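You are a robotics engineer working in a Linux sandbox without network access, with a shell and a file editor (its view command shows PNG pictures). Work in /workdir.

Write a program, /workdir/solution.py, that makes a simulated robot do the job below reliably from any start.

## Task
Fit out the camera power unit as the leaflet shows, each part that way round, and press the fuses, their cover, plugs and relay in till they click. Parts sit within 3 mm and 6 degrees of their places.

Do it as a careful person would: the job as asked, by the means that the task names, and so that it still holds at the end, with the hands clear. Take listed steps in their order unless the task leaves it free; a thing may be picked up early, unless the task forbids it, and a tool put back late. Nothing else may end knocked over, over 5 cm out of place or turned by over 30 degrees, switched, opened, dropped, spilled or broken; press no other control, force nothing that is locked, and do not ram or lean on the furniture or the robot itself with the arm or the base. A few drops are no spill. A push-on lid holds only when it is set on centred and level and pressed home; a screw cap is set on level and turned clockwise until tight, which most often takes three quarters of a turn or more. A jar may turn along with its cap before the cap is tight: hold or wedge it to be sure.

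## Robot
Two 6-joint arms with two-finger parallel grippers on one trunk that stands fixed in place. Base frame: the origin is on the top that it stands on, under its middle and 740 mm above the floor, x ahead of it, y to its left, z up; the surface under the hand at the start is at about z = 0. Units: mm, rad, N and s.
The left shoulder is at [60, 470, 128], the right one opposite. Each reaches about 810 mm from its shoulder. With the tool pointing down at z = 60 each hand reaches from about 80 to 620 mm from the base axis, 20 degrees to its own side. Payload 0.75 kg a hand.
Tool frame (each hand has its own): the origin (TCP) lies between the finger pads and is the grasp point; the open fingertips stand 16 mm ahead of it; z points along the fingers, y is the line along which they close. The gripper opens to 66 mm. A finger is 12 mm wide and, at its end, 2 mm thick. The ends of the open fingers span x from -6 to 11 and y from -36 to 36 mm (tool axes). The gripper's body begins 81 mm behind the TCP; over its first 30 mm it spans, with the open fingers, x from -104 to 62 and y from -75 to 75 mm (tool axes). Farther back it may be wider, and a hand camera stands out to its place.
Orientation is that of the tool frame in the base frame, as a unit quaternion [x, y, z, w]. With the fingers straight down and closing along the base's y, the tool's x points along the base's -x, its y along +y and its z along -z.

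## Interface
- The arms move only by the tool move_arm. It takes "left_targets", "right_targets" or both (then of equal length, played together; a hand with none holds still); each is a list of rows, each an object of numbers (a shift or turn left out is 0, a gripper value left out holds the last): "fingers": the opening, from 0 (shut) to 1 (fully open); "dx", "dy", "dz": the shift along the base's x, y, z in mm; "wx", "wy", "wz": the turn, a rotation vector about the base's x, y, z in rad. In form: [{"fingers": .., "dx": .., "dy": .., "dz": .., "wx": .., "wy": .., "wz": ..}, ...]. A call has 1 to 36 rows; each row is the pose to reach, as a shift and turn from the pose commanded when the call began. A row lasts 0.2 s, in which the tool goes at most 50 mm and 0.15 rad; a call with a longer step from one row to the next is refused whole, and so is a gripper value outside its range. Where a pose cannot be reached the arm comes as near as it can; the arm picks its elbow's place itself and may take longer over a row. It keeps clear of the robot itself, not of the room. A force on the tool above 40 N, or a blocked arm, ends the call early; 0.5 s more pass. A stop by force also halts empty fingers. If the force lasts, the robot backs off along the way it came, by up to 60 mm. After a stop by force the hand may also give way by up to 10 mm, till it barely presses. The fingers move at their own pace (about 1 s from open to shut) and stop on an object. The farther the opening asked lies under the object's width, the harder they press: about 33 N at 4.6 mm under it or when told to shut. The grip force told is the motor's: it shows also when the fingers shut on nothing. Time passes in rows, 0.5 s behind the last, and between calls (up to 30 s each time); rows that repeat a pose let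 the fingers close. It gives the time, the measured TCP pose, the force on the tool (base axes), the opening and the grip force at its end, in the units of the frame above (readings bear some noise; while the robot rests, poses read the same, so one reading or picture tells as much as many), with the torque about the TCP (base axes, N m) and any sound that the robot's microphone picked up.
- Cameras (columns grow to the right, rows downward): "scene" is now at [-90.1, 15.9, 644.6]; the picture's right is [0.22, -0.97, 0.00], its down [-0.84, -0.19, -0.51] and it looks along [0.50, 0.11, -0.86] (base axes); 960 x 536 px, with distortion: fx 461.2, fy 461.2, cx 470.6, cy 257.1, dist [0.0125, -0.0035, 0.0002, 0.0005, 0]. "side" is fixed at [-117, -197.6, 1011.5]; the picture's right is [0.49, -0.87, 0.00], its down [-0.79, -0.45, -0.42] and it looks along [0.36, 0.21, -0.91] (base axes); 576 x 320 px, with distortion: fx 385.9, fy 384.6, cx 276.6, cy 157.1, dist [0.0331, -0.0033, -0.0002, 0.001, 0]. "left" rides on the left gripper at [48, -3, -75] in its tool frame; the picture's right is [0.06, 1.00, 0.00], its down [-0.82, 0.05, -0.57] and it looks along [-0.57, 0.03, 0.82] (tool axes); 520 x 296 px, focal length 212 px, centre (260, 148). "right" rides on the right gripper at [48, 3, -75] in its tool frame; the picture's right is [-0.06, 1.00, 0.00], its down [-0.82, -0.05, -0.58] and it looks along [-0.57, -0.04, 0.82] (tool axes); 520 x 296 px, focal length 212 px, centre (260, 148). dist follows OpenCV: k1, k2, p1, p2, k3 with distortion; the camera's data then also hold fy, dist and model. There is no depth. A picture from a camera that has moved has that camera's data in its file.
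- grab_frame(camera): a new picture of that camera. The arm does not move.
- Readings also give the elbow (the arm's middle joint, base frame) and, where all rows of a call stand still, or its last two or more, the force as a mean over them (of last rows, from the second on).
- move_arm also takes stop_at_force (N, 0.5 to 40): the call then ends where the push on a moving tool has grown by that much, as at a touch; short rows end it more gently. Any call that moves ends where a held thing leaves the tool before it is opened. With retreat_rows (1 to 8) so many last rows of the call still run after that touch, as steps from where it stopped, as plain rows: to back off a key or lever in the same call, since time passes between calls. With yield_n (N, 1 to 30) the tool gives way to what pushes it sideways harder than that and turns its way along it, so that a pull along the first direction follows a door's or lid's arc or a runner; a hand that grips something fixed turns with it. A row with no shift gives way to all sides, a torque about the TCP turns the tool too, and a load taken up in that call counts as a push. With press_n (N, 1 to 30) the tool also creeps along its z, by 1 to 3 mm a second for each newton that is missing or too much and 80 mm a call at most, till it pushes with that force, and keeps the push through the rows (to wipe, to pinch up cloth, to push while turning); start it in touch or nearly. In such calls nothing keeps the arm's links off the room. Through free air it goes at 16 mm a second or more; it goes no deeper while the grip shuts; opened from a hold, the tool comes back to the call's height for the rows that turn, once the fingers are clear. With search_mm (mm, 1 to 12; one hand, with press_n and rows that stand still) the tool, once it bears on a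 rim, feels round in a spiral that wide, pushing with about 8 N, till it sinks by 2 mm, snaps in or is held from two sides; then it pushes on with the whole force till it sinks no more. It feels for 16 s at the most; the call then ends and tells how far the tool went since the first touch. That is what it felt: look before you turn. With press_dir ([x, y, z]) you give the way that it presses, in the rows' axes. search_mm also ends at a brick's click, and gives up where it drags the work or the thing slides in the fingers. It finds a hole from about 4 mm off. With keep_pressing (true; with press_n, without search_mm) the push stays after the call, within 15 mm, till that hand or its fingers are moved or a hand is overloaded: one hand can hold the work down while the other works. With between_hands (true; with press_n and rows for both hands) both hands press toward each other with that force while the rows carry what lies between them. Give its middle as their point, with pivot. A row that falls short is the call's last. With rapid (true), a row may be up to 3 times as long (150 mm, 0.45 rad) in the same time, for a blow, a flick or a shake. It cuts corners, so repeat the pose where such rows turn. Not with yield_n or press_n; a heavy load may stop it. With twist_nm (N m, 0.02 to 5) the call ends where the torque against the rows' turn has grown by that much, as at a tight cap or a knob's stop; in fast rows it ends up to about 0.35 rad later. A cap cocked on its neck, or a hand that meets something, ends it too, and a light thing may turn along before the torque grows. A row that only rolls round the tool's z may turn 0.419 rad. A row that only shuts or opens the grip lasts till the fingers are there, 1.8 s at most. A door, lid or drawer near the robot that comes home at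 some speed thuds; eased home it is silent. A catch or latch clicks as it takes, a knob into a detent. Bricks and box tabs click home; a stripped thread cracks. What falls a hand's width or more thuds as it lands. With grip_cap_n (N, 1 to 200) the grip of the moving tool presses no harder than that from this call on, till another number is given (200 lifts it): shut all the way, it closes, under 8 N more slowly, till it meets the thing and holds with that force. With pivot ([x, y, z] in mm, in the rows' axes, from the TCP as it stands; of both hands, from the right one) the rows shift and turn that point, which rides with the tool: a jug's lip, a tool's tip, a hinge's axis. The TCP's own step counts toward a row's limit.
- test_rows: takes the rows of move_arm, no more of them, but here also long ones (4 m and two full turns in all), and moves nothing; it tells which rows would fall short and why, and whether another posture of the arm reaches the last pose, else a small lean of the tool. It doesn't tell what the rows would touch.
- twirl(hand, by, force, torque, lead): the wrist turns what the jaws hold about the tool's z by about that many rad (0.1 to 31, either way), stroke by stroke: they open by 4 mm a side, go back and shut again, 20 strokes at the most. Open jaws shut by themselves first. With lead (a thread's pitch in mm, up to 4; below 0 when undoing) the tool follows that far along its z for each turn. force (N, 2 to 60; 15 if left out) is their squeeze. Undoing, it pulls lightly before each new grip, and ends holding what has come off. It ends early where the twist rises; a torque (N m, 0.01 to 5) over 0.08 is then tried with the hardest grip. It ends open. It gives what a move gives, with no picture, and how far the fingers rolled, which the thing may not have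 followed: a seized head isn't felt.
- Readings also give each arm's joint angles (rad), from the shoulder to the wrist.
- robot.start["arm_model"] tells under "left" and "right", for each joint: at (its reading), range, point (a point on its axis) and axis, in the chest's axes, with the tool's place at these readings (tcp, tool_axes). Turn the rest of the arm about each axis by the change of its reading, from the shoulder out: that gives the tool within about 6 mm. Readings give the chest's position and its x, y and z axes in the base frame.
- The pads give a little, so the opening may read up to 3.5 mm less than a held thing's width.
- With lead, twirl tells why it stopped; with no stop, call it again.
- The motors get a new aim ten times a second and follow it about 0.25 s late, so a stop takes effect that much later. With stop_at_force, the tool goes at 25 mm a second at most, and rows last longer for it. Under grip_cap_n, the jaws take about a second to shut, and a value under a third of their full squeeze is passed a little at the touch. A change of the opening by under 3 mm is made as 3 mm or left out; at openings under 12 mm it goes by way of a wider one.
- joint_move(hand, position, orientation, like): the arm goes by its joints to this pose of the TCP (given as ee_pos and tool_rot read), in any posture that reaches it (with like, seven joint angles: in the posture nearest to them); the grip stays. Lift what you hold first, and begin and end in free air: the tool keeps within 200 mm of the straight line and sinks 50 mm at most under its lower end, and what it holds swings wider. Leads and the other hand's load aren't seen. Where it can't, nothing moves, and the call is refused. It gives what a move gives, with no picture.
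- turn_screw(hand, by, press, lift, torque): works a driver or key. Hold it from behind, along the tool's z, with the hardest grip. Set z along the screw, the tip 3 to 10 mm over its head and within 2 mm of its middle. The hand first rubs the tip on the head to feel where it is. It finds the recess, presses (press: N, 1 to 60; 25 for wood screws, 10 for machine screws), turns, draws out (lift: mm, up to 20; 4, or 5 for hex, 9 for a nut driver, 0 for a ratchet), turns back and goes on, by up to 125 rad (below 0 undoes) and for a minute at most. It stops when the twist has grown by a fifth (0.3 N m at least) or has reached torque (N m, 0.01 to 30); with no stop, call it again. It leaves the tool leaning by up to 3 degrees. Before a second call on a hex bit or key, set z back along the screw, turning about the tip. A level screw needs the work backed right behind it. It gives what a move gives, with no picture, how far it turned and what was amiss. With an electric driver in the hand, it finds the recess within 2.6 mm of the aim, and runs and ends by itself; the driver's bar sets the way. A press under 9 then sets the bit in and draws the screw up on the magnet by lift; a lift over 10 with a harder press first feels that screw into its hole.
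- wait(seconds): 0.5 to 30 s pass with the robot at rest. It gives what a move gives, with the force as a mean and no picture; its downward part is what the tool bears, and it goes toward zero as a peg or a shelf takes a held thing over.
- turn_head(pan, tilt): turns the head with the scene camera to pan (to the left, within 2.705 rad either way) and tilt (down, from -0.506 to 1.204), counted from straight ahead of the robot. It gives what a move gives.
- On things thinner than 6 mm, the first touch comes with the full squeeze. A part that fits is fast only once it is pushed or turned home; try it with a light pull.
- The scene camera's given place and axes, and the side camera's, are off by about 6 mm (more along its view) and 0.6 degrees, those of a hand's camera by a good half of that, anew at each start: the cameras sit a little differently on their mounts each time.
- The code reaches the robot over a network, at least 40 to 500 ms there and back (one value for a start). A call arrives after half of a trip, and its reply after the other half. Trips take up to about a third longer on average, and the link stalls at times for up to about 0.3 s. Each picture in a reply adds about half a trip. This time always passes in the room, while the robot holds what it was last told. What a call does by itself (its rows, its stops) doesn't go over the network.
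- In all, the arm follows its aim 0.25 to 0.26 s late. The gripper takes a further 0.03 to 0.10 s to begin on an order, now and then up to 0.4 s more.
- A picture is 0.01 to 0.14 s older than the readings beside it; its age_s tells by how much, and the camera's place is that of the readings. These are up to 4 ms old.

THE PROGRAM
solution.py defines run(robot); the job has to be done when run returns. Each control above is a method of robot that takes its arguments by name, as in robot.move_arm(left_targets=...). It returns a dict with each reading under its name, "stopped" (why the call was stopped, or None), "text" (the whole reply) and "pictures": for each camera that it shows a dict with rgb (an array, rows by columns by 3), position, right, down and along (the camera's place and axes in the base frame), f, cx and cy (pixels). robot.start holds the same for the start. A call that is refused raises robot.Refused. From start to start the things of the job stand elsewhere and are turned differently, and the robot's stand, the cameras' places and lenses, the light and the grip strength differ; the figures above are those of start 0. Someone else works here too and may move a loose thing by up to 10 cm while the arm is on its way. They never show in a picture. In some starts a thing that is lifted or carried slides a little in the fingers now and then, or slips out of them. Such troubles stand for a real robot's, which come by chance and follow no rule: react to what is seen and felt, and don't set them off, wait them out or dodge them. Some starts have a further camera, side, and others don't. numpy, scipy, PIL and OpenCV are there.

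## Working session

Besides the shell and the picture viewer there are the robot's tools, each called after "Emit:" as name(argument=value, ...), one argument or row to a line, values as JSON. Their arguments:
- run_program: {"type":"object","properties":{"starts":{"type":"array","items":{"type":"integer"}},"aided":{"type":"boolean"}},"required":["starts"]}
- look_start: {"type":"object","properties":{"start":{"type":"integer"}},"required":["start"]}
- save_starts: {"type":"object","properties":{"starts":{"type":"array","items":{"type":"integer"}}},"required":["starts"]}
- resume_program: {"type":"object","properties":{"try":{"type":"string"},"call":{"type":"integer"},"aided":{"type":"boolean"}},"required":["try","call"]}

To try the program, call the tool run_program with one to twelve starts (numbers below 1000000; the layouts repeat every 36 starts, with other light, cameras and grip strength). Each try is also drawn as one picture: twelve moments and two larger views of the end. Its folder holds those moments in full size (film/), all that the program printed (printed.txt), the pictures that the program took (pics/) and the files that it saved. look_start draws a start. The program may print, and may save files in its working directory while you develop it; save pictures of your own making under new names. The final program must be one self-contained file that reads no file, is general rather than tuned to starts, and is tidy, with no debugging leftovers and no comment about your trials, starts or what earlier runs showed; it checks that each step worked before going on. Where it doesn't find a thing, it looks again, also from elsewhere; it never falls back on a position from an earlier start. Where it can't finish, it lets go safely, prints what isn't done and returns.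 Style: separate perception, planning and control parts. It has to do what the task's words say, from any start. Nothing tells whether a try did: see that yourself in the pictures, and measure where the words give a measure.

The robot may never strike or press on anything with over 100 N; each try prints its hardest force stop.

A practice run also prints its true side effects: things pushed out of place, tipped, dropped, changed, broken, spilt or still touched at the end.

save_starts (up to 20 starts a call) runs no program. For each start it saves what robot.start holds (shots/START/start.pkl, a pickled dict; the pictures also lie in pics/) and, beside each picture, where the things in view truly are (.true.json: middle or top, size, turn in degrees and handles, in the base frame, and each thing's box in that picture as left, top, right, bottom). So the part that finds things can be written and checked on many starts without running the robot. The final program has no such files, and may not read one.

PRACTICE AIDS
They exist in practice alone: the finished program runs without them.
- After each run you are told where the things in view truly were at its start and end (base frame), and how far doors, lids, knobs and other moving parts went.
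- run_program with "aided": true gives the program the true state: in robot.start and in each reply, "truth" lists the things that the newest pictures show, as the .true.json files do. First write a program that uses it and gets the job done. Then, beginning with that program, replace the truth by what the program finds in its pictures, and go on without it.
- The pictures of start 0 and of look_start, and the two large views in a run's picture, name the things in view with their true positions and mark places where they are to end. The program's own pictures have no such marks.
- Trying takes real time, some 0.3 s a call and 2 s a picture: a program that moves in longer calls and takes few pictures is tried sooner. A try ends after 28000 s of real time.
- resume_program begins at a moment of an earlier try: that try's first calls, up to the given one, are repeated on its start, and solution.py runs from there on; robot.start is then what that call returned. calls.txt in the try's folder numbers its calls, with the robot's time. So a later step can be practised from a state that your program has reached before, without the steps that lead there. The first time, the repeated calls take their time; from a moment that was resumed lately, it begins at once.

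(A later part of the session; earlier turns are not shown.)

```bash
cd /workdir && cat src/40_vision.py src/42_hand.py src/44_parts.py
```

```text
# ======================================================================================
# Perception
# ======================================================================================

class Picture:
    """A picture without distortion, as brightness and two colour differences that are zero on the table."""

    def __init__(self, colours, focal, centre, pose, hidden=None):
        self.colours, self.focal, self.centre, self.pose = colours, focal, centre, pose
        self.hidden = np.zeros(colours.shape[:2], bool) if hidden is None else hidden

    @classmethod
    def develop(cls, shot):
        rgb, centre = np.asarray(shot["rgb"], "f4"), np.array([shot["cx"], shot["cy"]]) - 0.5
        if shot.get("dist") is not None:
            lens = np.array([[shot["f"], 0, centre[0]], [0, shot.get("fy", shot["f"]), centre[1]], [0, 0, 1]])
            pinhole = np.array([[shot["f"], 0, centre[0]], [0, shot["f"], centre[1]], [0, 0, 1]])
            rgb = cv2.undistort(rgb, lens, np.array(shot["dist"], float), None, pinhole)
        pixels = rgb[::3, ::3].reshape(-1, 3)
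        grey = (pixels.min(1) > 0.72 * pixels.max(1)) & (pixels.min(1) > 90) & (pixels.max(1) < 252)
        if grey.sum() > 200:
            pixels = pixels[grey]
            pixels = pixels[pixels.sum(1) >= np.median(pixels.sum(1))]
            tint = np.median(pixels / pixels.mean(1, keepdims=True), axis=0)
            rgb = np.minimum(rgb / tint, 255 / tint.max())
        axes = Rotation.from_matrix(np.c_[shot["right"], shot["down"], shot["along"]]).as_matrix()
        return cls((rgb @ OPPONENT.T).astype("f4"), shot["f"], centre, make_pose(shot["position"], axes))

    def project(self, points):
        """The pixels and depths of points."""
        local = (np.asarray(points, float) - self.pose[:3, 3]) @ self.pose[:3, :3]
        return local[..., :2] / np.maximum(local[..., 2:], 1) * self.focal + self.centre, local[..., 2]

    def rays(self, pixels):
        slopes = (np.asarray(pixels, float) - self.centre) / self.focal
        return slopes @ self.pose[:3, :2].T + self.pose[:3, 2]

    def point_at(self, pixels, height):
        """Where the rays of these pixels come down to a height."""
        rays = self.rays(pixels)
        return self.pose[:3, 3] + rays * (height - self.pose[2, 3]) / np.minimum(rays[..., 2:], -1e-3)

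    def shows(self, points, margin=3):
        pixels, depth = self.project(points)
        limit = np.array(self.hidden.shape[::-1]) - 1
        inside = (depth > 20) & np.all((pixels >= margin) & (pixels <= limit - margin), axis=-1)
        pixels = np.clip(np.round(pixels), 0, limit).astype(int)
        return inside & ~self.hidden[pixels[..., 1], pixels[..., 0]]

    def sample(self, pixels, image=None):
        image = self.colours if image is None else image
        values = cv2.remap(image, pixels.reshape(len(pixels), -1, 2).astype("f4"), None, cv2.INTER_LINEAR,
                           borderMode=cv2.BORDER_REPLICATE)
        return values.reshape(pixels.shape[:-1] + image.shape[2:])

    def crop(self, pixel, half, zoom):
        """The square of 2 * half + 1 pixels round a pixel, after zooming; what is hidden looks like table."""
        offsets = np.arange(-half, half + 1) / zoom
        grid = pixel + np.stack(np.meshgrid(offsets, offsets), -1)
        source = cv2.GaussianBlur(self.colours, (0, 0), 0.45 / zoom) if zoom < 0.8 else self.colours
        colours = self.sample(grid, source)
        hidden = self.sample(grid, np.pad(self.hidden[1:-1, 1:-1], 1, constant_values=True).astype("f4")) > 0.5
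        if not hidden.all():
            colours[hidden] = np.percentile(colours[~hidden, 0], 60), 0, 0
        return Picture(colours, self.focal * zoom, (self.centre - pixel) * zoom + half, self.pose, hidden)

    def without(self, things):
        """The same picture with these things hidden."""
        mask = np.zeros(self.hidden.shape, "u1")
        for thing in things:
            pixels, depth = self.project(apply(thing.pose, thing.shape.corners))
            if depth.min() > 5:
                cv2.fillConvexPoly(mask, cv2.convexHull(np.round(pixels).astype("i4")), 1)
        return Picture(self.colours, self.focal, self.centre, self.pose, self.hidden | (cv2.dilate(mask, np.ones((7, 7))) > 0))

    def render(self, shape, pose, pixels):
        """The depths and colours that a thing on the table would give these pixels."""
        depth, hit, face = shape.cast(apply(inverse(pose), self.pose[:3, 3]), self.rays(pixels) @ pose[:3, :3])
        colours = shape.colours[hit] * (0.42 + 0.58 * abs(pose[2, face]))[:, None]
        colours[np.isinf(depth)] = OPPONENT @ TABLE
        return depth, colours

    def slopes(self, pose, points, normals):
        """How far the points' pixels go along the normals, for each part of a step of the thing's pose."""
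        pixels, depth = self.project(points)
        sideways = np.c_[normals * self.focal, -np.sum(normals * (pixels - self.centre), 1)] / depth[:, None]
        sideways = sideways @ self.pose[:3, :3].T
        return np.c_[sideways, np.cross(points - pose[:3, 3], sideways)]


def match_looks(picture, shape, poses, reach, width=44):
    """Draws the thing at each pose and slides it by up to reach over the picture; gives (likeness, pose) for each."""
    pixel, depth = picture.project(np.mean([apply(pose, shape.centre) for pose in poses], axis=0))
    scale = picture.focal / max(depth, 50)
    zoom = min(2.0, width / (np.linalg.norm(shape.size) * scale))
    slide = int(reach * scale * zoom) + 2
    view = picture.crop(pixel, width + slide, zoom)
    found = []
    for pose in poses:
        corners = view.project(apply(pose, shape.corners))[0]
        low = np.clip(corners.min(0) - 3, slide, 2 * width + slide - 4).astype(int)
        high = np.clip(corners.max(0) + 5, low + 4, 2 * width + slide + 1).astype(int)
        grid = np.stack(np.meshgrid(np.arange(low[0], high[0]), np.arange(low[1], high[1])), -1)
        depth, colours = view.render(shape, pose, grid.reshape(-1, 2))
        drawing = cv2.GaussianBlur(colours.reshape(grid.shape[:2] + (3,)).astype("f4"), (0, 0), 0.6 * max(1, zoom))
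        outline = cv2.dilate(np.isfinite(depth).reshape(grid.shape[:2]).astype("f4"), np.ones((7, 7)))
        window = view.colours[low[1] - slide:high[1] + slide, low[0] - slide:high[0] + slide]
        scores = cv2.matchTemplate(window, drawing, cv2.TM_CCOEFF_NORMED, mask=outline)
        _, score, _, best = cv2.minMaxLoc(np.nan_to_num(scores, nan=-1, posinf=-1, neginf=-1))
        centre = apply(pose, shape.centre)
        pixel, depth = view.project(centre)
        ray = view.rays(pixel + best - slide)
        level = ray[2] < -0.35 * np.linalg.norm(ray)
        there = view.point_at(pixel + best - slide, centre[2]) if level else view.pose[:3, 3] + ray * depth
        found.append((score, shift(*(there - centre)) @ pose))
    return found


@dataclass
class Edges:
    """Points of a thing's edges in one picture, the way across each, and the change of colour that way."""
    points: np.ndarray
    normals: np.ndarray
    tangents: np.ndarray
    contrasts: np.ndarray


def expected_edges(picture, shape, pose, cluttered=False):
    points = apply(pose, shape.points)
    keep = np.flatnonzero(picture.shows(points))
    pixels, depth = picture.project(points[keep])
    front = picture.render(shape, pose, pixels)[0] > depth - 0.5
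    keep, pixels = keep[front], pixels[front]
    tangents = picture.project(points[keep] + shape.tangents[keep] @ pose[:3, :3].T)[0] - pixels
    normals = unit(tangents[:, ::-1] * [1, -1])
    depths, colours = zip(*(picture.render(shape, pose, pixels + normals * gap) for gap in (-1.8, -0.25, 0.25, 1.8)))
    if cluttered and len(keep):
        for depth, colour, gap in zip(depths, colours, (-3, -3, 3, 3)):
            colour[np.isinf(depth)] = picture.sample(pixels + normals * gap)[np.isinf(depth)]
    before, contrast, after = np.linalg.norm(np.diff(colours, axis=0), axis=2)
    good = (contrast > 9) & (np.maximum(before, after) < 0.35 * contrast) & (np.linalg.norm(tangents, axis=1) > 0.7)
    return Edges(shape.points[keep[good]], normals[good], tangents[good], (colours[2] - colours[1])[good])


def find_edges(picture, pixels, edges, reach):
    """Looks across each expected edge: where the picture's own edge is, and how strong."""
    offsets = np.arange(-reach - 1.5, reach + 1.51, 0.5)
    across = offsets[:, None, None] * edges.normals[:, None, None]
    along = np.linspace(-0.9, 0.9, 5)[:, None] * edges.tangents[:, None, None]
    profile = np.einsum("noac,nc->no", picture.sample(pixels[:, None, None] + across + along), unit(edges.contrasts)) / 5
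    rise = (profile[:, 4:] - profile[:, :-4] + profile[:, 3:-1] - profile[:, 1:-3]) / 3
    peaks = (rise[:, 1:-1] > rise[:, :-2]) & (rise[:, 1:-1] >= rise[:, 2:])
    enough = 0.5 * np.linalg.norm(edges.contrasts, axis=1, keepdims=True)
    scores = np.where(peaks, np.minimum(rise[:, 1:-1], enough) * np.exp(-1.4 * (offsets[3:-3] / reach) ** 2), -1)
    each, best = np.arange(len(pixels)), scores.argmax(1)
    before, peak, after = (rise[each, best + i] for i in range(3))
    offset = offsets[3:-3][best] + np.clip(0.25 * (before - after) / np.minimum(before - 2 * peak + after, -1e-6), -0.5, 0.5)
    return pixels + edges.normals * offset[:, None], np.where(scores.max(1) > 0, peak, 0)


@dataclass
class Fit:
    pose: np.ndarray
    information: np.ndarray = field(default_factory=lambda: np.zeros((6, 6)))
    share: float = 0.0
    count: int = 0


def fit_edges(pictures, shape, pose, prior, reaches=(4, 3, 2, 2), cluttered=False, expect=expected_edges):
    """Moves the thing till its edges lie on those of the pictures; share tells how many of them then do."""
    start, fit = pose, Fit(pose)
    for reach in reaches:
        seen = []
        for picture in pictures:
            edges = expect(picture, shape, pose, cluttered)
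            if len(edges.points):
                seen.append((picture, edges, *find_edges(picture, picture.project(apply(pose, edges.points))[0], edges, reach)))
        if not seen:
            return Fit(start)
        strength = np.concatenate([entry[3] for entry in seen])
        for _ in range(4):
            misses, slopes = [], []
            for picture, edges, pixels, _ in seen:
                points = apply(pose, edges.points)
                misses.append(np.sum((pixels - picture.project(points)[0]) * edges.normals, 1))
                slopes.append(picture.slopes(pose, points, edges.normals))
            misses, slopes = np.concatenate(misses), np.vstack(slopes)
            weights = 4 * strength ** 2 / (strength ** 2 + 36) / (1 + (misses / (0.35 * reach)) ** 2) ** 2
            information = slopes.T @ (slopes * weights[:, None])
            pose = moved(pose, np.linalg.solve(information + prior,
                                               slopes.T @ (weights * misses) - prior @ step_between(start, pose)))
        agree = (abs(misses) < 0.8) & (strength > 3)
        fit = Fit(pose, information, float(agree.mean()), int(agree.sum()))
    return fit


def slide_edges(picture, shape, pose, reach, rolls=(0.0,)):
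    """The pose after the slide and roll of the whole picture, by up to reach pixels, that suits the edges best."""
    edges = expected_edges(picture, shape, pose)
    if len(edges.points) < 10:
        return pose
    pixels, depth = picture.project(apply(pose, edges.points))
    smooth, steps = cv2.GaussianBlur(picture.colours, (0, 0), 1.8), np.arange(-reach, reach + 1, 3.0)
    slides, enough = np.stack(np.meshgrid(steps, steps), -1).reshape(-1, 2), 0.3 * np.linalg.norm(edges.contrasts, axis=1) + 7
    options = []
    for roll in rolls:
        rolled = picture.centre + (pixels - picture.centre) @ turn(2, roll)[:2, :2].T
        ahead, behind = (picture.sample((rolled + gap * edges.normals)[:, None] + slides, smooth) for gap in (2, -2))
        scores = np.tanh(np.einsum("nsc,nc->ns", ahead - behind, unit(edges.contrasts)) / enough[:, None]).sum(0)
        options.append((scores.max(), roll, *slides[scores.argmax()]))
    _, roll, right, down = max(options)
    step = shift(*np.multiply((right, down), np.median(depth) / picture.focal)) @ turn(2, roll)
    return picture.pose @ step @ inverse(picture.pose) @ pose


FINGER_OUTLINE = np.array([[-18.0, 4.6, -30.0], [-1.4, -0.05, 15.0], [8.6, 0.2, 15.8], [15.3, 17.6, -20.0]])
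FINGER_BULK = (np.array([[-27.0, 7.0, -55.0], [18.0, 24.0, -36.0], [22.0, 5.0, -36.0], [20.0, 30.0, -55.0]]),
               np.array([[x, y, z] for x, z in ((23.0, -38.0), (30.0, -52.0), (-27.0, -55.0), (10.0, -70.0)) for y in (7, 36)]))


def both_fingers(points, gap):
    return [(points + [0, gap / 2, 0]) * [1, side, 1] for side in (-1, 1)]


def finger_edges(picture, gap, pose, cluttered=False):
    points, tangents, sides = [], [], []
    for side, outline in zip((-1, 1), both_fingers(FINGER_OUTLINE, gap)):
        for start, end, shares in zip(outline, outline[1:], (np.linspace(0.1, 0.93, 14), np.linspace(0.25, 0.75, 6),
                                                              np.linspace(0.06, 0.9, 14))):
            points += [start + (end - start) * share for share in shares]
            tangents += [unit(end - start)] * len(shares)
            sides += [side] * len(shares)
    points = np.array(points)
    tangents = picture.project(apply(pose, points + tangents))[0] - picture.project(apply(pose, points))[0]
    normals = unit(tangents[:, ::-1] * [1, -1]) * np.array(sides)[:, None]
    return Edges(points, normals, tangents, np.tile([90.0, 0, 0], (len(points), 1)))


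def find_mount(pictures, gap, read_mount):
    """Where the camera sits on the tool, from the open fingers, which stand still while all else blurs away."""
    still = Picture(np.mean([picture.colours for picture in pictures], axis=0), pictures[0].focal, pictures[0].centre, read_mount)
    steps = np.mgrid[-14:15, -10:11, -12:13:3].reshape(3, -1).T @ read_mount[:3, :3].T
    edges = finger_edges(still, gap, np.eye(4))
    pixels = still.project(edges.points + steps[:, None])[0]
    rise = still.sample(pixels + 3 * edges.normals)[..., 0] - still.sample(pixels - 3 * edges.normals)[..., 0]
    start = shift(*steps[np.tanh(rise / 25).sum(1).argmax()])
    fit = fit_edges([still], gap, start, belief(6, 0.006), (8, 5, 3, 3), expect=finger_edges)
    return inverse(fit.pose) @ read_mount if fit.share > 0.6 else read_mount


def finger_mask(picture, mount, gap):
    mask = np.zeros(picture.hidden.shape, "u1")
    own = Picture(picture.colours, picture.focal, picture.centre, mount)
    for piece in (np.r_[FINGER_OUTLINE, FINGER_BULK[0]], FINGER_BULK[1]):
        for points in both_fingers(piece, gap):
            cv2.fillConvexPoly(mask, cv2.convexHull(np.round(own.project(points)[0]).astype("i4")), 1)
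    return cv2.dilate(mask, np.ones((5, 5))) > 0


def solve_errors(kinematics, sightings, chassis):
    """The arm's errors and the chassis' pose that explain (joints, chassis from the camera, its spread) best."""
    def misses(unknown):
        errors, place = kinematics.USUAL_ERRORS + unknown[3:] * kinematics.ERROR_SIZES, place_of(unknown)
        return np.array([weigh @ step_between(place, kinematics.true_pose(q, errors) @ kinematics.mount @ seen)
                         for q, seen, weigh in sightings])

    def place_of(unknown):
        return moved(chassis, np.r_[unknown[:2] * 12, 0, 0, 0, unknown[2] * 0.03])

    def robust(unknown):
        each = misses(unknown)
        sizes = np.sum(each ** 2, axis=1, keepdims=True) + 1e-9
        return np.r_[(each * np.sqrt(20 * np.log1p(sizes / 20) / sizes)).ravel(), unknown]

    start = np.r_[np.zeros(3), (kinematics.errors - kinematics.USUAL_ERRORS) / kinematics.ERROR_SIZES]
    start = least_squares(lambda unknown: np.r_[misses(unknown).ravel(), unknown], start, method="lm", max_nfev=80).x
    best = least_squares(robust, start, method="lm", max_nfev=160).x
    return kinematics.USUAL_ERRORS + best[3:] * kinematics.ERROR_SIZES, place_of(best), np.linalg.norm(misses(best), axis=1)


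def sighting(picture, fit):
    """The chassis from the camera, and the weights of a miss: the fit's own spread and that of the arm."""
    lever = np.eye(6)
    lever[:3, 3:] = -skew(fit.pose[:3, 3] - picture.pose[:3, 3])
    spread = 3 * np.linalg.inv(fit.information + belief(30, 0.2)) + lever @ np.linalg.inv(belief(0.3, 0.0015)) @ lever.T
    return inverse(picture.pose) @ fit.pose, np.linalg.cholesky(np.linalg.inv(spread)).T


def calibrate(kinematics, shots, gap, chassis):
    """Finds the camera's mount and the arm's errors from (joints, picture) pairs; gives the chassis' pose or None."""
    kinematics.mount = find_mount([picture for _, picture in shots], gap, kinematics.read_mount)
    kept = []
    for reach, rolls in ((42, np.linspace(-0.12, 0.12, 9)), (9, (0.0,)), (0, (0.0,))):
        sightings = []
        for q, picture in shots:
            picture.pose = kinematics.true_pose(q) @ kinematics.mount
            picture.hidden = finger_mask(picture, kinematics.mount, gap)
            start = slide_edges(picture, CHASSIS, chassis, reach, rolls)
            fit = fit_edges([picture], CHASSIS, start, belief(15, 0.08), (9, 6, 4, 3, 2, 2) if reach > 9 else (4, 3, 2, 2))
            if fit.share > 0.6 and fit.count > 80:
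                sightings.append((q, *sighting(picture, fit)))
            trace("  view", reach, round(fit.share, 2), fit.count)  #dev
        if not sightings:
            return None
        kinematics.errors, chassis, misses = solve_errors(kinematics, sightings, chassis)
        kept = misses[misses < 6]
        trace("calibration", reach, misses.round(1))  #dev
        if len(kept) == len(shots):
            break
    return chassis if len(kept) >= 3 else None



def resting_poses(kind, degrees, every_way=True):
    """Poses over the origin in which a part may rest, so many degrees apart."""
    sides = [(turn(1, np.pi / 2), 360)] if kind.small else [(np.eye(4), 360 // kind.ways_round)]
    if every_way and kind.small and kind.shape.size.min() > 8:
        sides += [(np.eye(4), 360 // kind.ways_round), (DOWN, 360 // kind.ways_round)]
        sides += [(turn(0, np.pi / 2), 360)] * (kind.ways_round < 4)
    return [resting(kind.shape, turn(2, yaw * DEG) @ side) for side, span in sides for yaw in range(0, span, degrees)]


def crossing(pictures, points):
    """Where the cameras' lines of sight to these points come closest to each other."""
    normal, wanted = np.eye(3) * 1e-3, np.mean(points, axis=0) * 1e-3
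    for picture, point in zip(pictures, points):
        ray = unit(point - picture.pose[:3, 3])
        normal, wanted = normal + np.eye(3) - np.outer(ray, ray), wanted + point - ray * (ray @ point)
    return np.linalg.solve(normal, wanted)


def likeness(picture, shape, pose):
    """How well the fine detail round a thing agrees with its drawing, from -1 to 1."""
    pixel, depth = picture.project(apply(pose, shape.centre))
    span = np.linalg.norm(shape.size) * picture.focal / max(depth, 50)
    zoom = min(2.0, 110 / span)
    view = picture.crop(pixel, int(0.6 * span * zoom) + 6, zoom)
    size = len(view.hidden)
    depth, drawing = view.render(shape, pose, np.indices((size, size))[::-1].reshape(2, -1).T)
    mask = (cv2.dilate(np.isfinite(depth).reshape(size, size).astype("u1"), np.ones((7, 7))) > 0)
    mask &= cv2.dilate(view.hidden.astype("u1"), np.ones((5, 5))) == 0
    drawing = cv2.GaussianBlur(drawing.reshape(size, size, 3).astype("f4"), (0, 0), 0.6 * max(1, zoom))
    seen, drawn = (np.tanh((image - cv2.GaussianBlur(image, (0, 0), 3.5))[mask] / 14).ravel() for image in (view.colours, drawing))
    return float(seen @ drawn / (np.linalg.norm(seen) * np.linalg.norm(drawn) + 1e-6))


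def recognise(pictures, kind, point, reach):
    """Finds a part near a point in pictures from several sides; gives (likeness, fit) for its likeliest poses."""
    shape, guesses = kind.shape, resting_poses(kind, 15 if kind.small else 8)
    guesses = [shift(point[0], point[1], max(0.0, point[2] - apply(guesses[0], shape.centre)[2])) @ guess for guess in guesses]
    matches = list(zip(*(match_looks(picture, shape, guesses, reach) for picture in pictures)))
    starts = []
    for match in sorted(matches, key=lambda match: -sum(score for score, _ in match)):
        centres = [apply(pose, shape.centre) for _, pose in match]
        pose = shift(*(crossing(pictures, centres) - centres[0])) @ match[0][1]
        if all(np.linalg.norm(step_between(other, pose)[3:]) > 0.5 for other in starts):
            starts.append(pose)
        if len(starts) == 4:
            break
    prior = belief(5, [0.12, 0.12, 0.2] if kind.small else [0.01, 0.01, 0.1])
    fits = [fit_edges(pictures, shape, start, prior, (5, 4, 3, 2, 2)) for start in starts]
    best = max(fits, key=lambda fit: sum(likeness(picture, shape, fit.pose) for picture in pictures))
    about = int(abs(best.pose[2, :3]).argmax())
    flipped = best.pose @ shift(*shape.centre) @ turn(about, np.pi) @ shift(*-shape.centre)
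    fits.append(fit_edges(pictures, shape, flipped, prior, (4, 3, 2, 2)))
    return sorted(((np.mean([likeness(picture, shape, fit.pose) for picture in pictures]), fit) for fit in fits),
                  key=lambda option: -option[0])


def fit_held(picture, tool, shape, grip):
    """Where a held part is: it lies flat on the pads, and may have slid or swung between them."""
    prior = belief([2.5, 0.4, 2.5], [0.01, 0.06, 0.01], tool[:3, :3])
    centred = Shape.about(shape, grip[:3, 3]) if False else shape
    return fit_edges([picture], centred, tool @ inverse(grip), prior, (5, 4, 3, 2, 2), cluttered=True)
```

```bash
cd /workdir && cat src/50_planning.py src/52_grips.py
```

```text
# ======================================================================================
# Planning
# ======================================================================================

FINGER_SECTIONS = np.array([[0.0, -1.4, 8.6, 1.5], [3.0, -2.5, 9.2, 2.0], [35.6, -14.5, 15.3, 17.6],
                            [51.6, -20.0, 22.0, 24.0], [70.6, -27.0, 30.0, 36.0], [96.6, -27.0, 30.0, 42.0]])
TIP_CORNERS = np.array([[-1.4, 0.0, 15.2], [8.6, 0.0, 15.8]])
TIP = TIP_CORNERS.mean(0)


def finger_balls():
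    """Balls (x, y, z, radius) that cover a finger, with y counted from its pad."""
    balls = []
    for back in (0, 3, 6, 9.5, 14, 19, 25, 33, 43, 55, 68, 83):
        low, high, thick = (np.interp(back, FINGER_SECTIONS[:, 0], column) for column in FINGER_SECTIONS.T[1:])
        balls += [(x, y, 15.6 - back, 0.06 * back) for x in np.linspace(low, high, 3) for y in (0, thick)]
    return np.array(balls)


def housing_balls():
    balls = [(0, 0, z, 38) for z in (-135, -165, -200)]
    for low, high in (((-22, -75, -111), (22, 75, -81)), ((-104, -21, -135), (-60, 21, -92)), ((26, -18, -100), (62, 18, -66))):
        axes = [np.linspace(start, end, int((end - start) / 19) + 2) for start, end in zip(low, high)]
        balls += [(*point, 4) for point in np.stack(np.meshgrid(*axes), -1).reshape(-1, 3)]
    return np.array(balls)


FINGER_BALLS, HOUSING_BALLS = finger_balls(), housing_balls()


def hand_balls(gap):
    fingers = FINGER_BALLS + [0, gap / 2, 0, 0]
    return np.vstack([fingers, fingers * [1, -1, 1, 1], HOUSING_BALLS])


def load_balls(shape, grip):
    """Balls that cover a held part, in the tool's frame."""
    axes = [np.linspace(low, high, int((high - low) / 14) + 2) for low, high in shape.bounds.T]
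    points = apply(inverse(grip), np.stack(np.meshgrid(*axes), -1).reshape(-1, 3))
    return np.c_[points, np.ones(len(points))]


def fixtures():
    """The robot's post and the feet of its arms."""
    post = Shape(box(0, 0, 96, 96, 0, 30, BLACK) + box(0, 0, 66, 66, 30, 800, BLACK))
    foot = Shape(box(0, 0, 205, 120, 0, 22, BLACK) + box(0, 0, 120, 205, 0, 22, BLACK) + box(0, 0, 165, 165, 0, 22, BLACK)
                 + box(-30, 0, 180, 110, 22, 85, BLACK))
    return [Thing(post, np.eye(4)), Thing(foot, shift(60, 470)), Thing(foot, shift(60, -470))]


def clearances(things, points, radii):
    """How far each ball keeps off the things, up to 30 mm."""
    least = np.full(len(points), 30.0)
    low, high = points.min(0) - 80, points.max(0) + 80
    for thing in things:
        corners = apply(thing.pose, thing.shape.corners)
        if np.all(corners.max(0) > low) and np.all(corners.min(0) < high):
            local, bounds = apply(inverse(thing.pose), points), thing.shape.bounds
            near = np.flatnonzero(np.maximum(bounds[0] - local, local - bounds[1]).max(1) - radii < 30 + thing.doubt)
            least[near] = np.minimum(least[near], thing.shape.distances(local[near]) - radii[near] - thing.doubt)
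    return least


def strain(q):
    """A cost of a posture: it grows toward the joints' limits and a straight wrist or elbow, and is infinite beyond."""
    if q is None or q[4] < 0.25 or q[2] < 0.5 or np.any(abs(q - JOINT_LIMITS.mean(1)) > np.ptp(JOINT_LIMITS, axis=1) / 2 - 0.05):
        return np.inf
    return 3 * max(0, 0.7 - q[4]) + 2 * max(0, 0.9 - q[2]) + 2 * max(0, q[2] - 2.6) + 2 * max(0, abs(q[5]) - 2.7)


def straight_path(kinematics, start, end, speed):
    """The joint readings along a straight move that starts and ends slowly; None where the arm can't follow."""
    step = step_between(start, end)
    rows = int(1.5 * max(np.linalg.norm(step[:3]), 300 * np.linalg.norm(step[3:])) / speed) + 1
    path = [kinematics.true_joints(moved(start, step * share)) for share in eased(rows)]
    if any(q is None for q in path) or (rows > 1 and abs(np.diff(path, axis=0)).max() > 0.6):
        return None
    return path


class Planner:
    """Finds postures and ways for one arm among the things on the table."""

    def __init__(self, kinematics, things):
        self.kinematics, self.things = kinematics, things

    def clearance(self, path, balls, skip=()):
        """For each posture, how far the arm and these balls on its tool keep off the things, the table and itself."""
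        things = [thing for thing in self.things if thing.pose is not None and thing not in skip]
        points, own = [], []
        for q in path:
            frames = self.kinematics.frames(q)
            shoulder, elbow, wrist = frames[1][:3, 3], frames[2][:3, 3], frames[3][:3, 3]
            hand = apply(self.kinematics.true_pose(q), balls[:, :3])
            points.append(np.vstack([hand, np.linspace(elbow, wrist, 7), np.linspace(elbow, shoulder, 7)[1:4]]))
            upper_arm = np.linspace(elbow, shoulder, 8)[2:]
            own.append((np.linalg.norm(hand[:, None] - upper_arm, axis=2).min(1) - balls[:, 3]).min() - 48)
        points, radii = np.vstack(points), np.tile(np.r_[balls[:, 3], 45, np.full(9, 34)], len(path))
        least = np.minimum(clearances(things, points, radii), np.where(radii < 0.7, points[:, 2] + 4, points[:, 2] - radii))
        return np.minimum(least.reshape(len(path), -1).min(1), own)

    def posture(self, pose):
        q = self.kinematics.true_joints(pose)
        return q if strain(q) < np.inf else None

    def room_at(self, poses, gap, skip=()):
        """The least clearance of the hand at these poses; minus infinity where one is out of reach."""
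        path = [self.posture(pose) for pose in poses]
        return -np.inf if any(q is None for q in path) else self.clearance(path, hand_balls(gap), skip).min()

    def _swing(self, start, end, speed):
        """From joints to joints, without sinking under the heights at the ends."""
        ends = self.kinematics.true_pose(start), self.kinematics.true_pose(end)
        rows = int(1.5 * max(np.linalg.norm(ends[1][:3, 3] - ends[0][:3, 3]), 300 * abs(end - start).max()) / speed) + 1
        path = []
        for share in eased(rows):
            q = start + (end - start) * share
            pose = self.kinematics.true_pose(q)
            level = self.posture(shift(z=ends[0][2, 3] * (1 - share) + ends[1][2, 3] * share - pose[2, 3]) @ pose)
            path.append(q if level is None or abs(level - q).max() > 0.5 else level)
        return path

    def _ways(self, start, goal, speed):
        ends = self.kinematics.true_pose(start), self.kinematics.true_pose(goal)
        middle = (start + goal) / 2
        vias = [None] + [np.r_[middle[0], shoulder, elbow, 0, 1.5, middle[5]] for shoulder, elbow in ((-0.1, 1.7), (-0.2, 1.3), (0.2, 1.1))]
        for via in vias:
            for height in (0, 50, 70, 90, 115, 150, 200, 260):
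                tops = [shift(z=max(0, height - pose[2, 3])) @ pose for pose in ends]
                up = straight_path(self.kinematics, ends[0], tops[0], 0.7 * speed)
                down = straight_path(self.kinematics, tops[1], ends[1], 0.6 * speed)
                over = self.posture(tops[1])
                if up is not None and down is not None and over is not None:
                    stops = [up[-1], over] if via is None else [up[-1], via, over]
                    yield up + [q for pair in zip(stops, stops[1:]) for q in self._swing(*pair, speed)] + down

    def route(self, start, pose, balls, margin, speed, skip=()):
        """The lowest way to a pose that keeps the margin, but for near its ends; None if there is none."""
        goal = self.posture(pose)
        if goal is None:
            return None
        at_ends = self.clearance([start, goal], balls, skip)
        for path in self._ways(start, goal, speed):
            fine = [q for before, after in zip([start] + path, path) for q in ((before + after) / 2, after)]
            tips = np.array([self.kinematics.true_pose(q)[:3, 3] for q in [start] + fine])
            gone = np.cumsum(np.linalg.norm(np.diff(tips, axis=0), axis=1))
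            needed = np.minimum(np.minimum(at_ends[0] + 0.1 * gone, at_ends[1] + 0.1 * (gone[-1] - gone)) - 1.5, margin)
            if all(np.all(self.clearance(fine[first::4], balls, skip) >= needed[first::4]) for first in range(min(4, len(fine)))):
                return path
        return None

    def views(self, point, distance, tilts=(-10, 0, 15), margin=14.0, skip=()):
        """Poses from which the camera sees a point past the fingers, with their joint readings."""
        mount = self.kinematics.mount
        sight = mount[:3, 3] + mount[:3, :3] @ unit(np.array([0, -0.08, 1.0])) * distance
        things = [thing for thing in self.things if thing.pose is not None and thing not in skip]
        found = []
        for yaw in np.arange(12) * 30 * DEG:
            for tilt in tilts:
                pose = shift(*point) @ turn(2, yaw) @ turn(1, tilt * DEG) @ DOWN @ shift(*-sight)
                q = self.posture(pose)
                if q is not None and self.clearance([q], hand_balls(FULL_GAP))[0] > margin:
                    ray = np.linspace(point, apply(pose, mount[:3, 3]), 16)[1:]
                    found.append(View(pose, q, unit(ray[-1] - point), min(0, clearances(things, ray, np.full(15, 8.0)).min())))
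        return found


@dataclass
class View:
    pose: np.ndarray
    q: np.ndarray
    toward: np.ndarray
    blocked: float


def best_view(views, q, earlier=()):
    """A view with nothing in the way, near the present posture and from another side than the earlier ones."""
    def cost(view):
        alike = max((view.toward @ toward for toward in earlier), default=0.0)
        return strain(view.q) - 0.3 * view.blocked + 0.4 * abs(view.q - q).max() + 12 * max(0, alike - 0.72)
    return min(views, key=cost, default=None)


def spread_views(views, q, count):
    """So many views that differ most in their joints, in an order that keeps the ways short."""
    weights = np.array([3.0, 2.5, 2.5, 1.0, 1.3, 0.6])
    chosen = [min(views, key=lambda view: abs(view.q - q).max())]
    while len(chosen) < min(count, len(views)):
        chosen.append(max(views, key=lambda view: min(np.linalg.norm((view.q - other.q) * weights) for other in chosen)
                          - strain(view.q)))
    order = [chosen.pop(0)]
    while chosen:
        order.append(chosen.pop(int(np.argmin([abs(view.q - order[-1].q).max() for view in chosen]))))
    return order


@dataclass
class Grip:
    """A way to hold a part: the tool's pose in the part's frame, and the width between the pads."""
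    pose: np.ndarray
    width: float
    depth: float
    cost: float
    fitting: bool


def grips_on(kind, pose):
    """The ways to hold a part that lies like this; with the fitting ones it can be put into its seat."""
    low, high = kind.shape.low[0], kind.shape.high[0]
    centre = (low + high) / 2 if kind.small else kind.shape.centre
    upward = int(abs(pose[2, :3]).argmax())
    up = np.eye(3)[upward] * np.sign(pose[2, upward])
    grips = []
    for across in (axis for axis in range(3) if axis != upward and kind.shape.size[axis] < FULL_GAP - 8):
        width = kind.shape.size[across]
        for closing in (np.eye(3)[across], -np.eye(3)[across]):
            along = np.cross(closing, up)
            length, height = abs(along) @ (high - low), abs(up) @ (high - low)
            frame = make_pose(np.where(closing, kind.shape.centre, centre), np.c_[along, closing, up])
            awkward = 0.0 if across == 1 else 1.0 if across == 0 else 2.0 + 20 / height
            full = min(kind.grip_depth, height - 0.3)
            for depth in (full, 0.65 * full):
                tilts = [(tilt, -0.5 * depth * np.tan(tilt * DEG), up[2] > 0) for tilt in (0, -15, 15, -30, 30, 40)]
                if along[2] < 0:
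                    tilts += [(tilt, max(-length / 2 + 3.5, -length / 2 + 0.35 * depth), True) for tilt in (-50, -44)]
                for tilt, forward, fitting in tilts:
                    tool = turn(1, tilt * DEG) @ DOWN
                    corners = apply(tool, TIP_CORNERS)
                    lowest = corners[corners[:, 2].argmin()]
                    anchor = lowest[0] if tilt < -40 else corners[:, 0].mean()
                    tool = shift(forward - anchor, 0, height / 2 - depth - lowest[2]) @ tool
                    lean = 0.1 * (tilt + 50) if tilt < -40 else abs(tilt) / 25
                    grips.append(Grip(frame @ tool, width, depth, awkward + lean + 2 * (depth < full), fitting))
    return sorted(grips, key=lambda grip: grip.cost)


def opening_for(planner, part, pose, grip):
    """The widest useful opening with which the hand comes down over the part unhindered, and its clearance."""
    tool = pose @ grip.pose
    best = (-np.inf, 0.0)
    for slack in (7.0, 4.0, 2.5):
        gap = min(grip.width + 2 * slack, FULL_GAP)
        room = planner.room_at([tool, shift(z=grip.depth + 8) @ tool], gap, [part])
        best = max(best, (min(room, 1.5), gap))
        if room > 1.5 or room < -6:
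            break
    return best[::-1]


def seats_of(part, chassis):
    return [chassis @ part.seat @ turn(2, 2 * np.pi * way / part.kind.ways_round) for way in range(part.kind.ways_round)]


def best_seat(planner, part, chassis, grip):
    """Which way round a part held like this goes into its seat best, and the cost of that."""
    options = []
    for way, seat in enumerate(seats_of(part, chassis)):
        tool = seat @ grip.pose
        poses = [shift(z=height) @ tool for height in (part.kind.entry, part.kind.rim + 20)]
        room = planner.room_at(poses, min(grip.width + 8, FULL_GAP), [part])
        if room > -0.5:
            options.append((strain(planner.posture(poses[0])) + max(0, 1 - room / 2), way))
    return min(options, default=(np.inf, None))[::-1]


@dataclass
class Move:
    """One handling of a part: into its seat, or, where it has a place, onto the table."""
    side: str
    grip: Grip
    gap: float
    cost: float
    place: np.ndarray = None


def picks(planner, side, part, pose, fitting):
    """The moves that can begin on a part at this pose, about the cheapest first."""
    for grip in grips_on(part.kind, pose):
        q = planner.posture(pose @ grip.pose)
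        if q is not None and (grip.fitting or not fitting):
            gap, room = opening_for(planner, part, pose, grip)
            if room > -2.5:
                yield Move(side, grip, gap, grip.cost + strain(q) + 2 * (1.5 - room) + max(0, 14 + grip.width - gap) / 8)


def fitting_move(planner, part, pose, chassis):
    """The best way for the left hand to take the part from this pose straight into its seat."""
    best = None
    for move in picks(planner, "left", part, pose, True):
        if best is not None and move.grip.cost >= best.cost:
            break
        move.cost += best_seat(planner, part, chassis, move.grip)[1]
        if move.cost < (np.inf if best is None else best.cost):
            best = move
    return best


def free_spots(things, part, chassis):
    """Places on the table with room round them, those near the chassis and between the arms first."""
    things = [thing for thing in things if thing.pose is not None and thing is not part]
    spots = np.mgrid[120:441:20, -220:421:20, 5:6].reshape(3, -1).T.astype(float)
    reach = np.linalg.norm(part.shape.size) / 2
    spots = spots[clearances(things, spots, np.full(len(spots), reach)) > 18]
    return spots[np.argsort(np.linalg.norm(spots - (chassis[:3, 3] + [-60, -90, 0]), axis=1))] * [1, 1, 0]


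def staging_move(planners, part, chassis):
    """A move that lays the part down where the left hand can take it for its seat, or at least can take it."""
    moves = [move for side, planner in planners.items() for move in picks(planner, side, part, part.pose, False)]
    moves = sorted((move for move in moves if move.grip.cost < 8), key=lambda move: move.cost)[:6]
    upward = int(abs(part.pose[2, :3]).argmax())
    up = np.eye(3)[upward] * np.sign(part.pose[2, upward])
    flat = resting(part.shape, make_pose(rotation=Rotation.align_vectors([[0, 0, 1]], [up])[0].as_matrix()))
    spots, left = free_spots(planners["left"].things, part, chassis), planners["left"]
    for final in (True, False):
        best, found = None, 0
        for rank, spot in enumerate(spots):
            for yaw in np.arange(12) * 30 * DEG:
                place = shift(*spot) @ turn(2, yaw) @ flat
                able = [move for move in moves if (final or move.side == "right")
                        and planners[move.side].posture(place @ move.grip.pose) is not None]
                if not able:
                    continue
                onward = fitting_move(left, part, place, chassis) if final else next(picks(left, "left", part, place, False), None)
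                for move in able if onward else ():
                    planner = planners[move.side]
                    cost = move.cost + onward.cost + strain(planner.posture(place @ move.grip.pose)) + 0.01 * rank
                    if (best is None or cost < best.cost) and opening_for(planner, part, place, move.grip)[1] >= 1.5:
                        best, found = Move(move.side, move.grip, move.gap, cost, place), found + 1
            if best is not None and best.cost - moves[0].cost < 1.0 + 0.05 * rank:
                break
        if best is not None:
            return best
    return None
```

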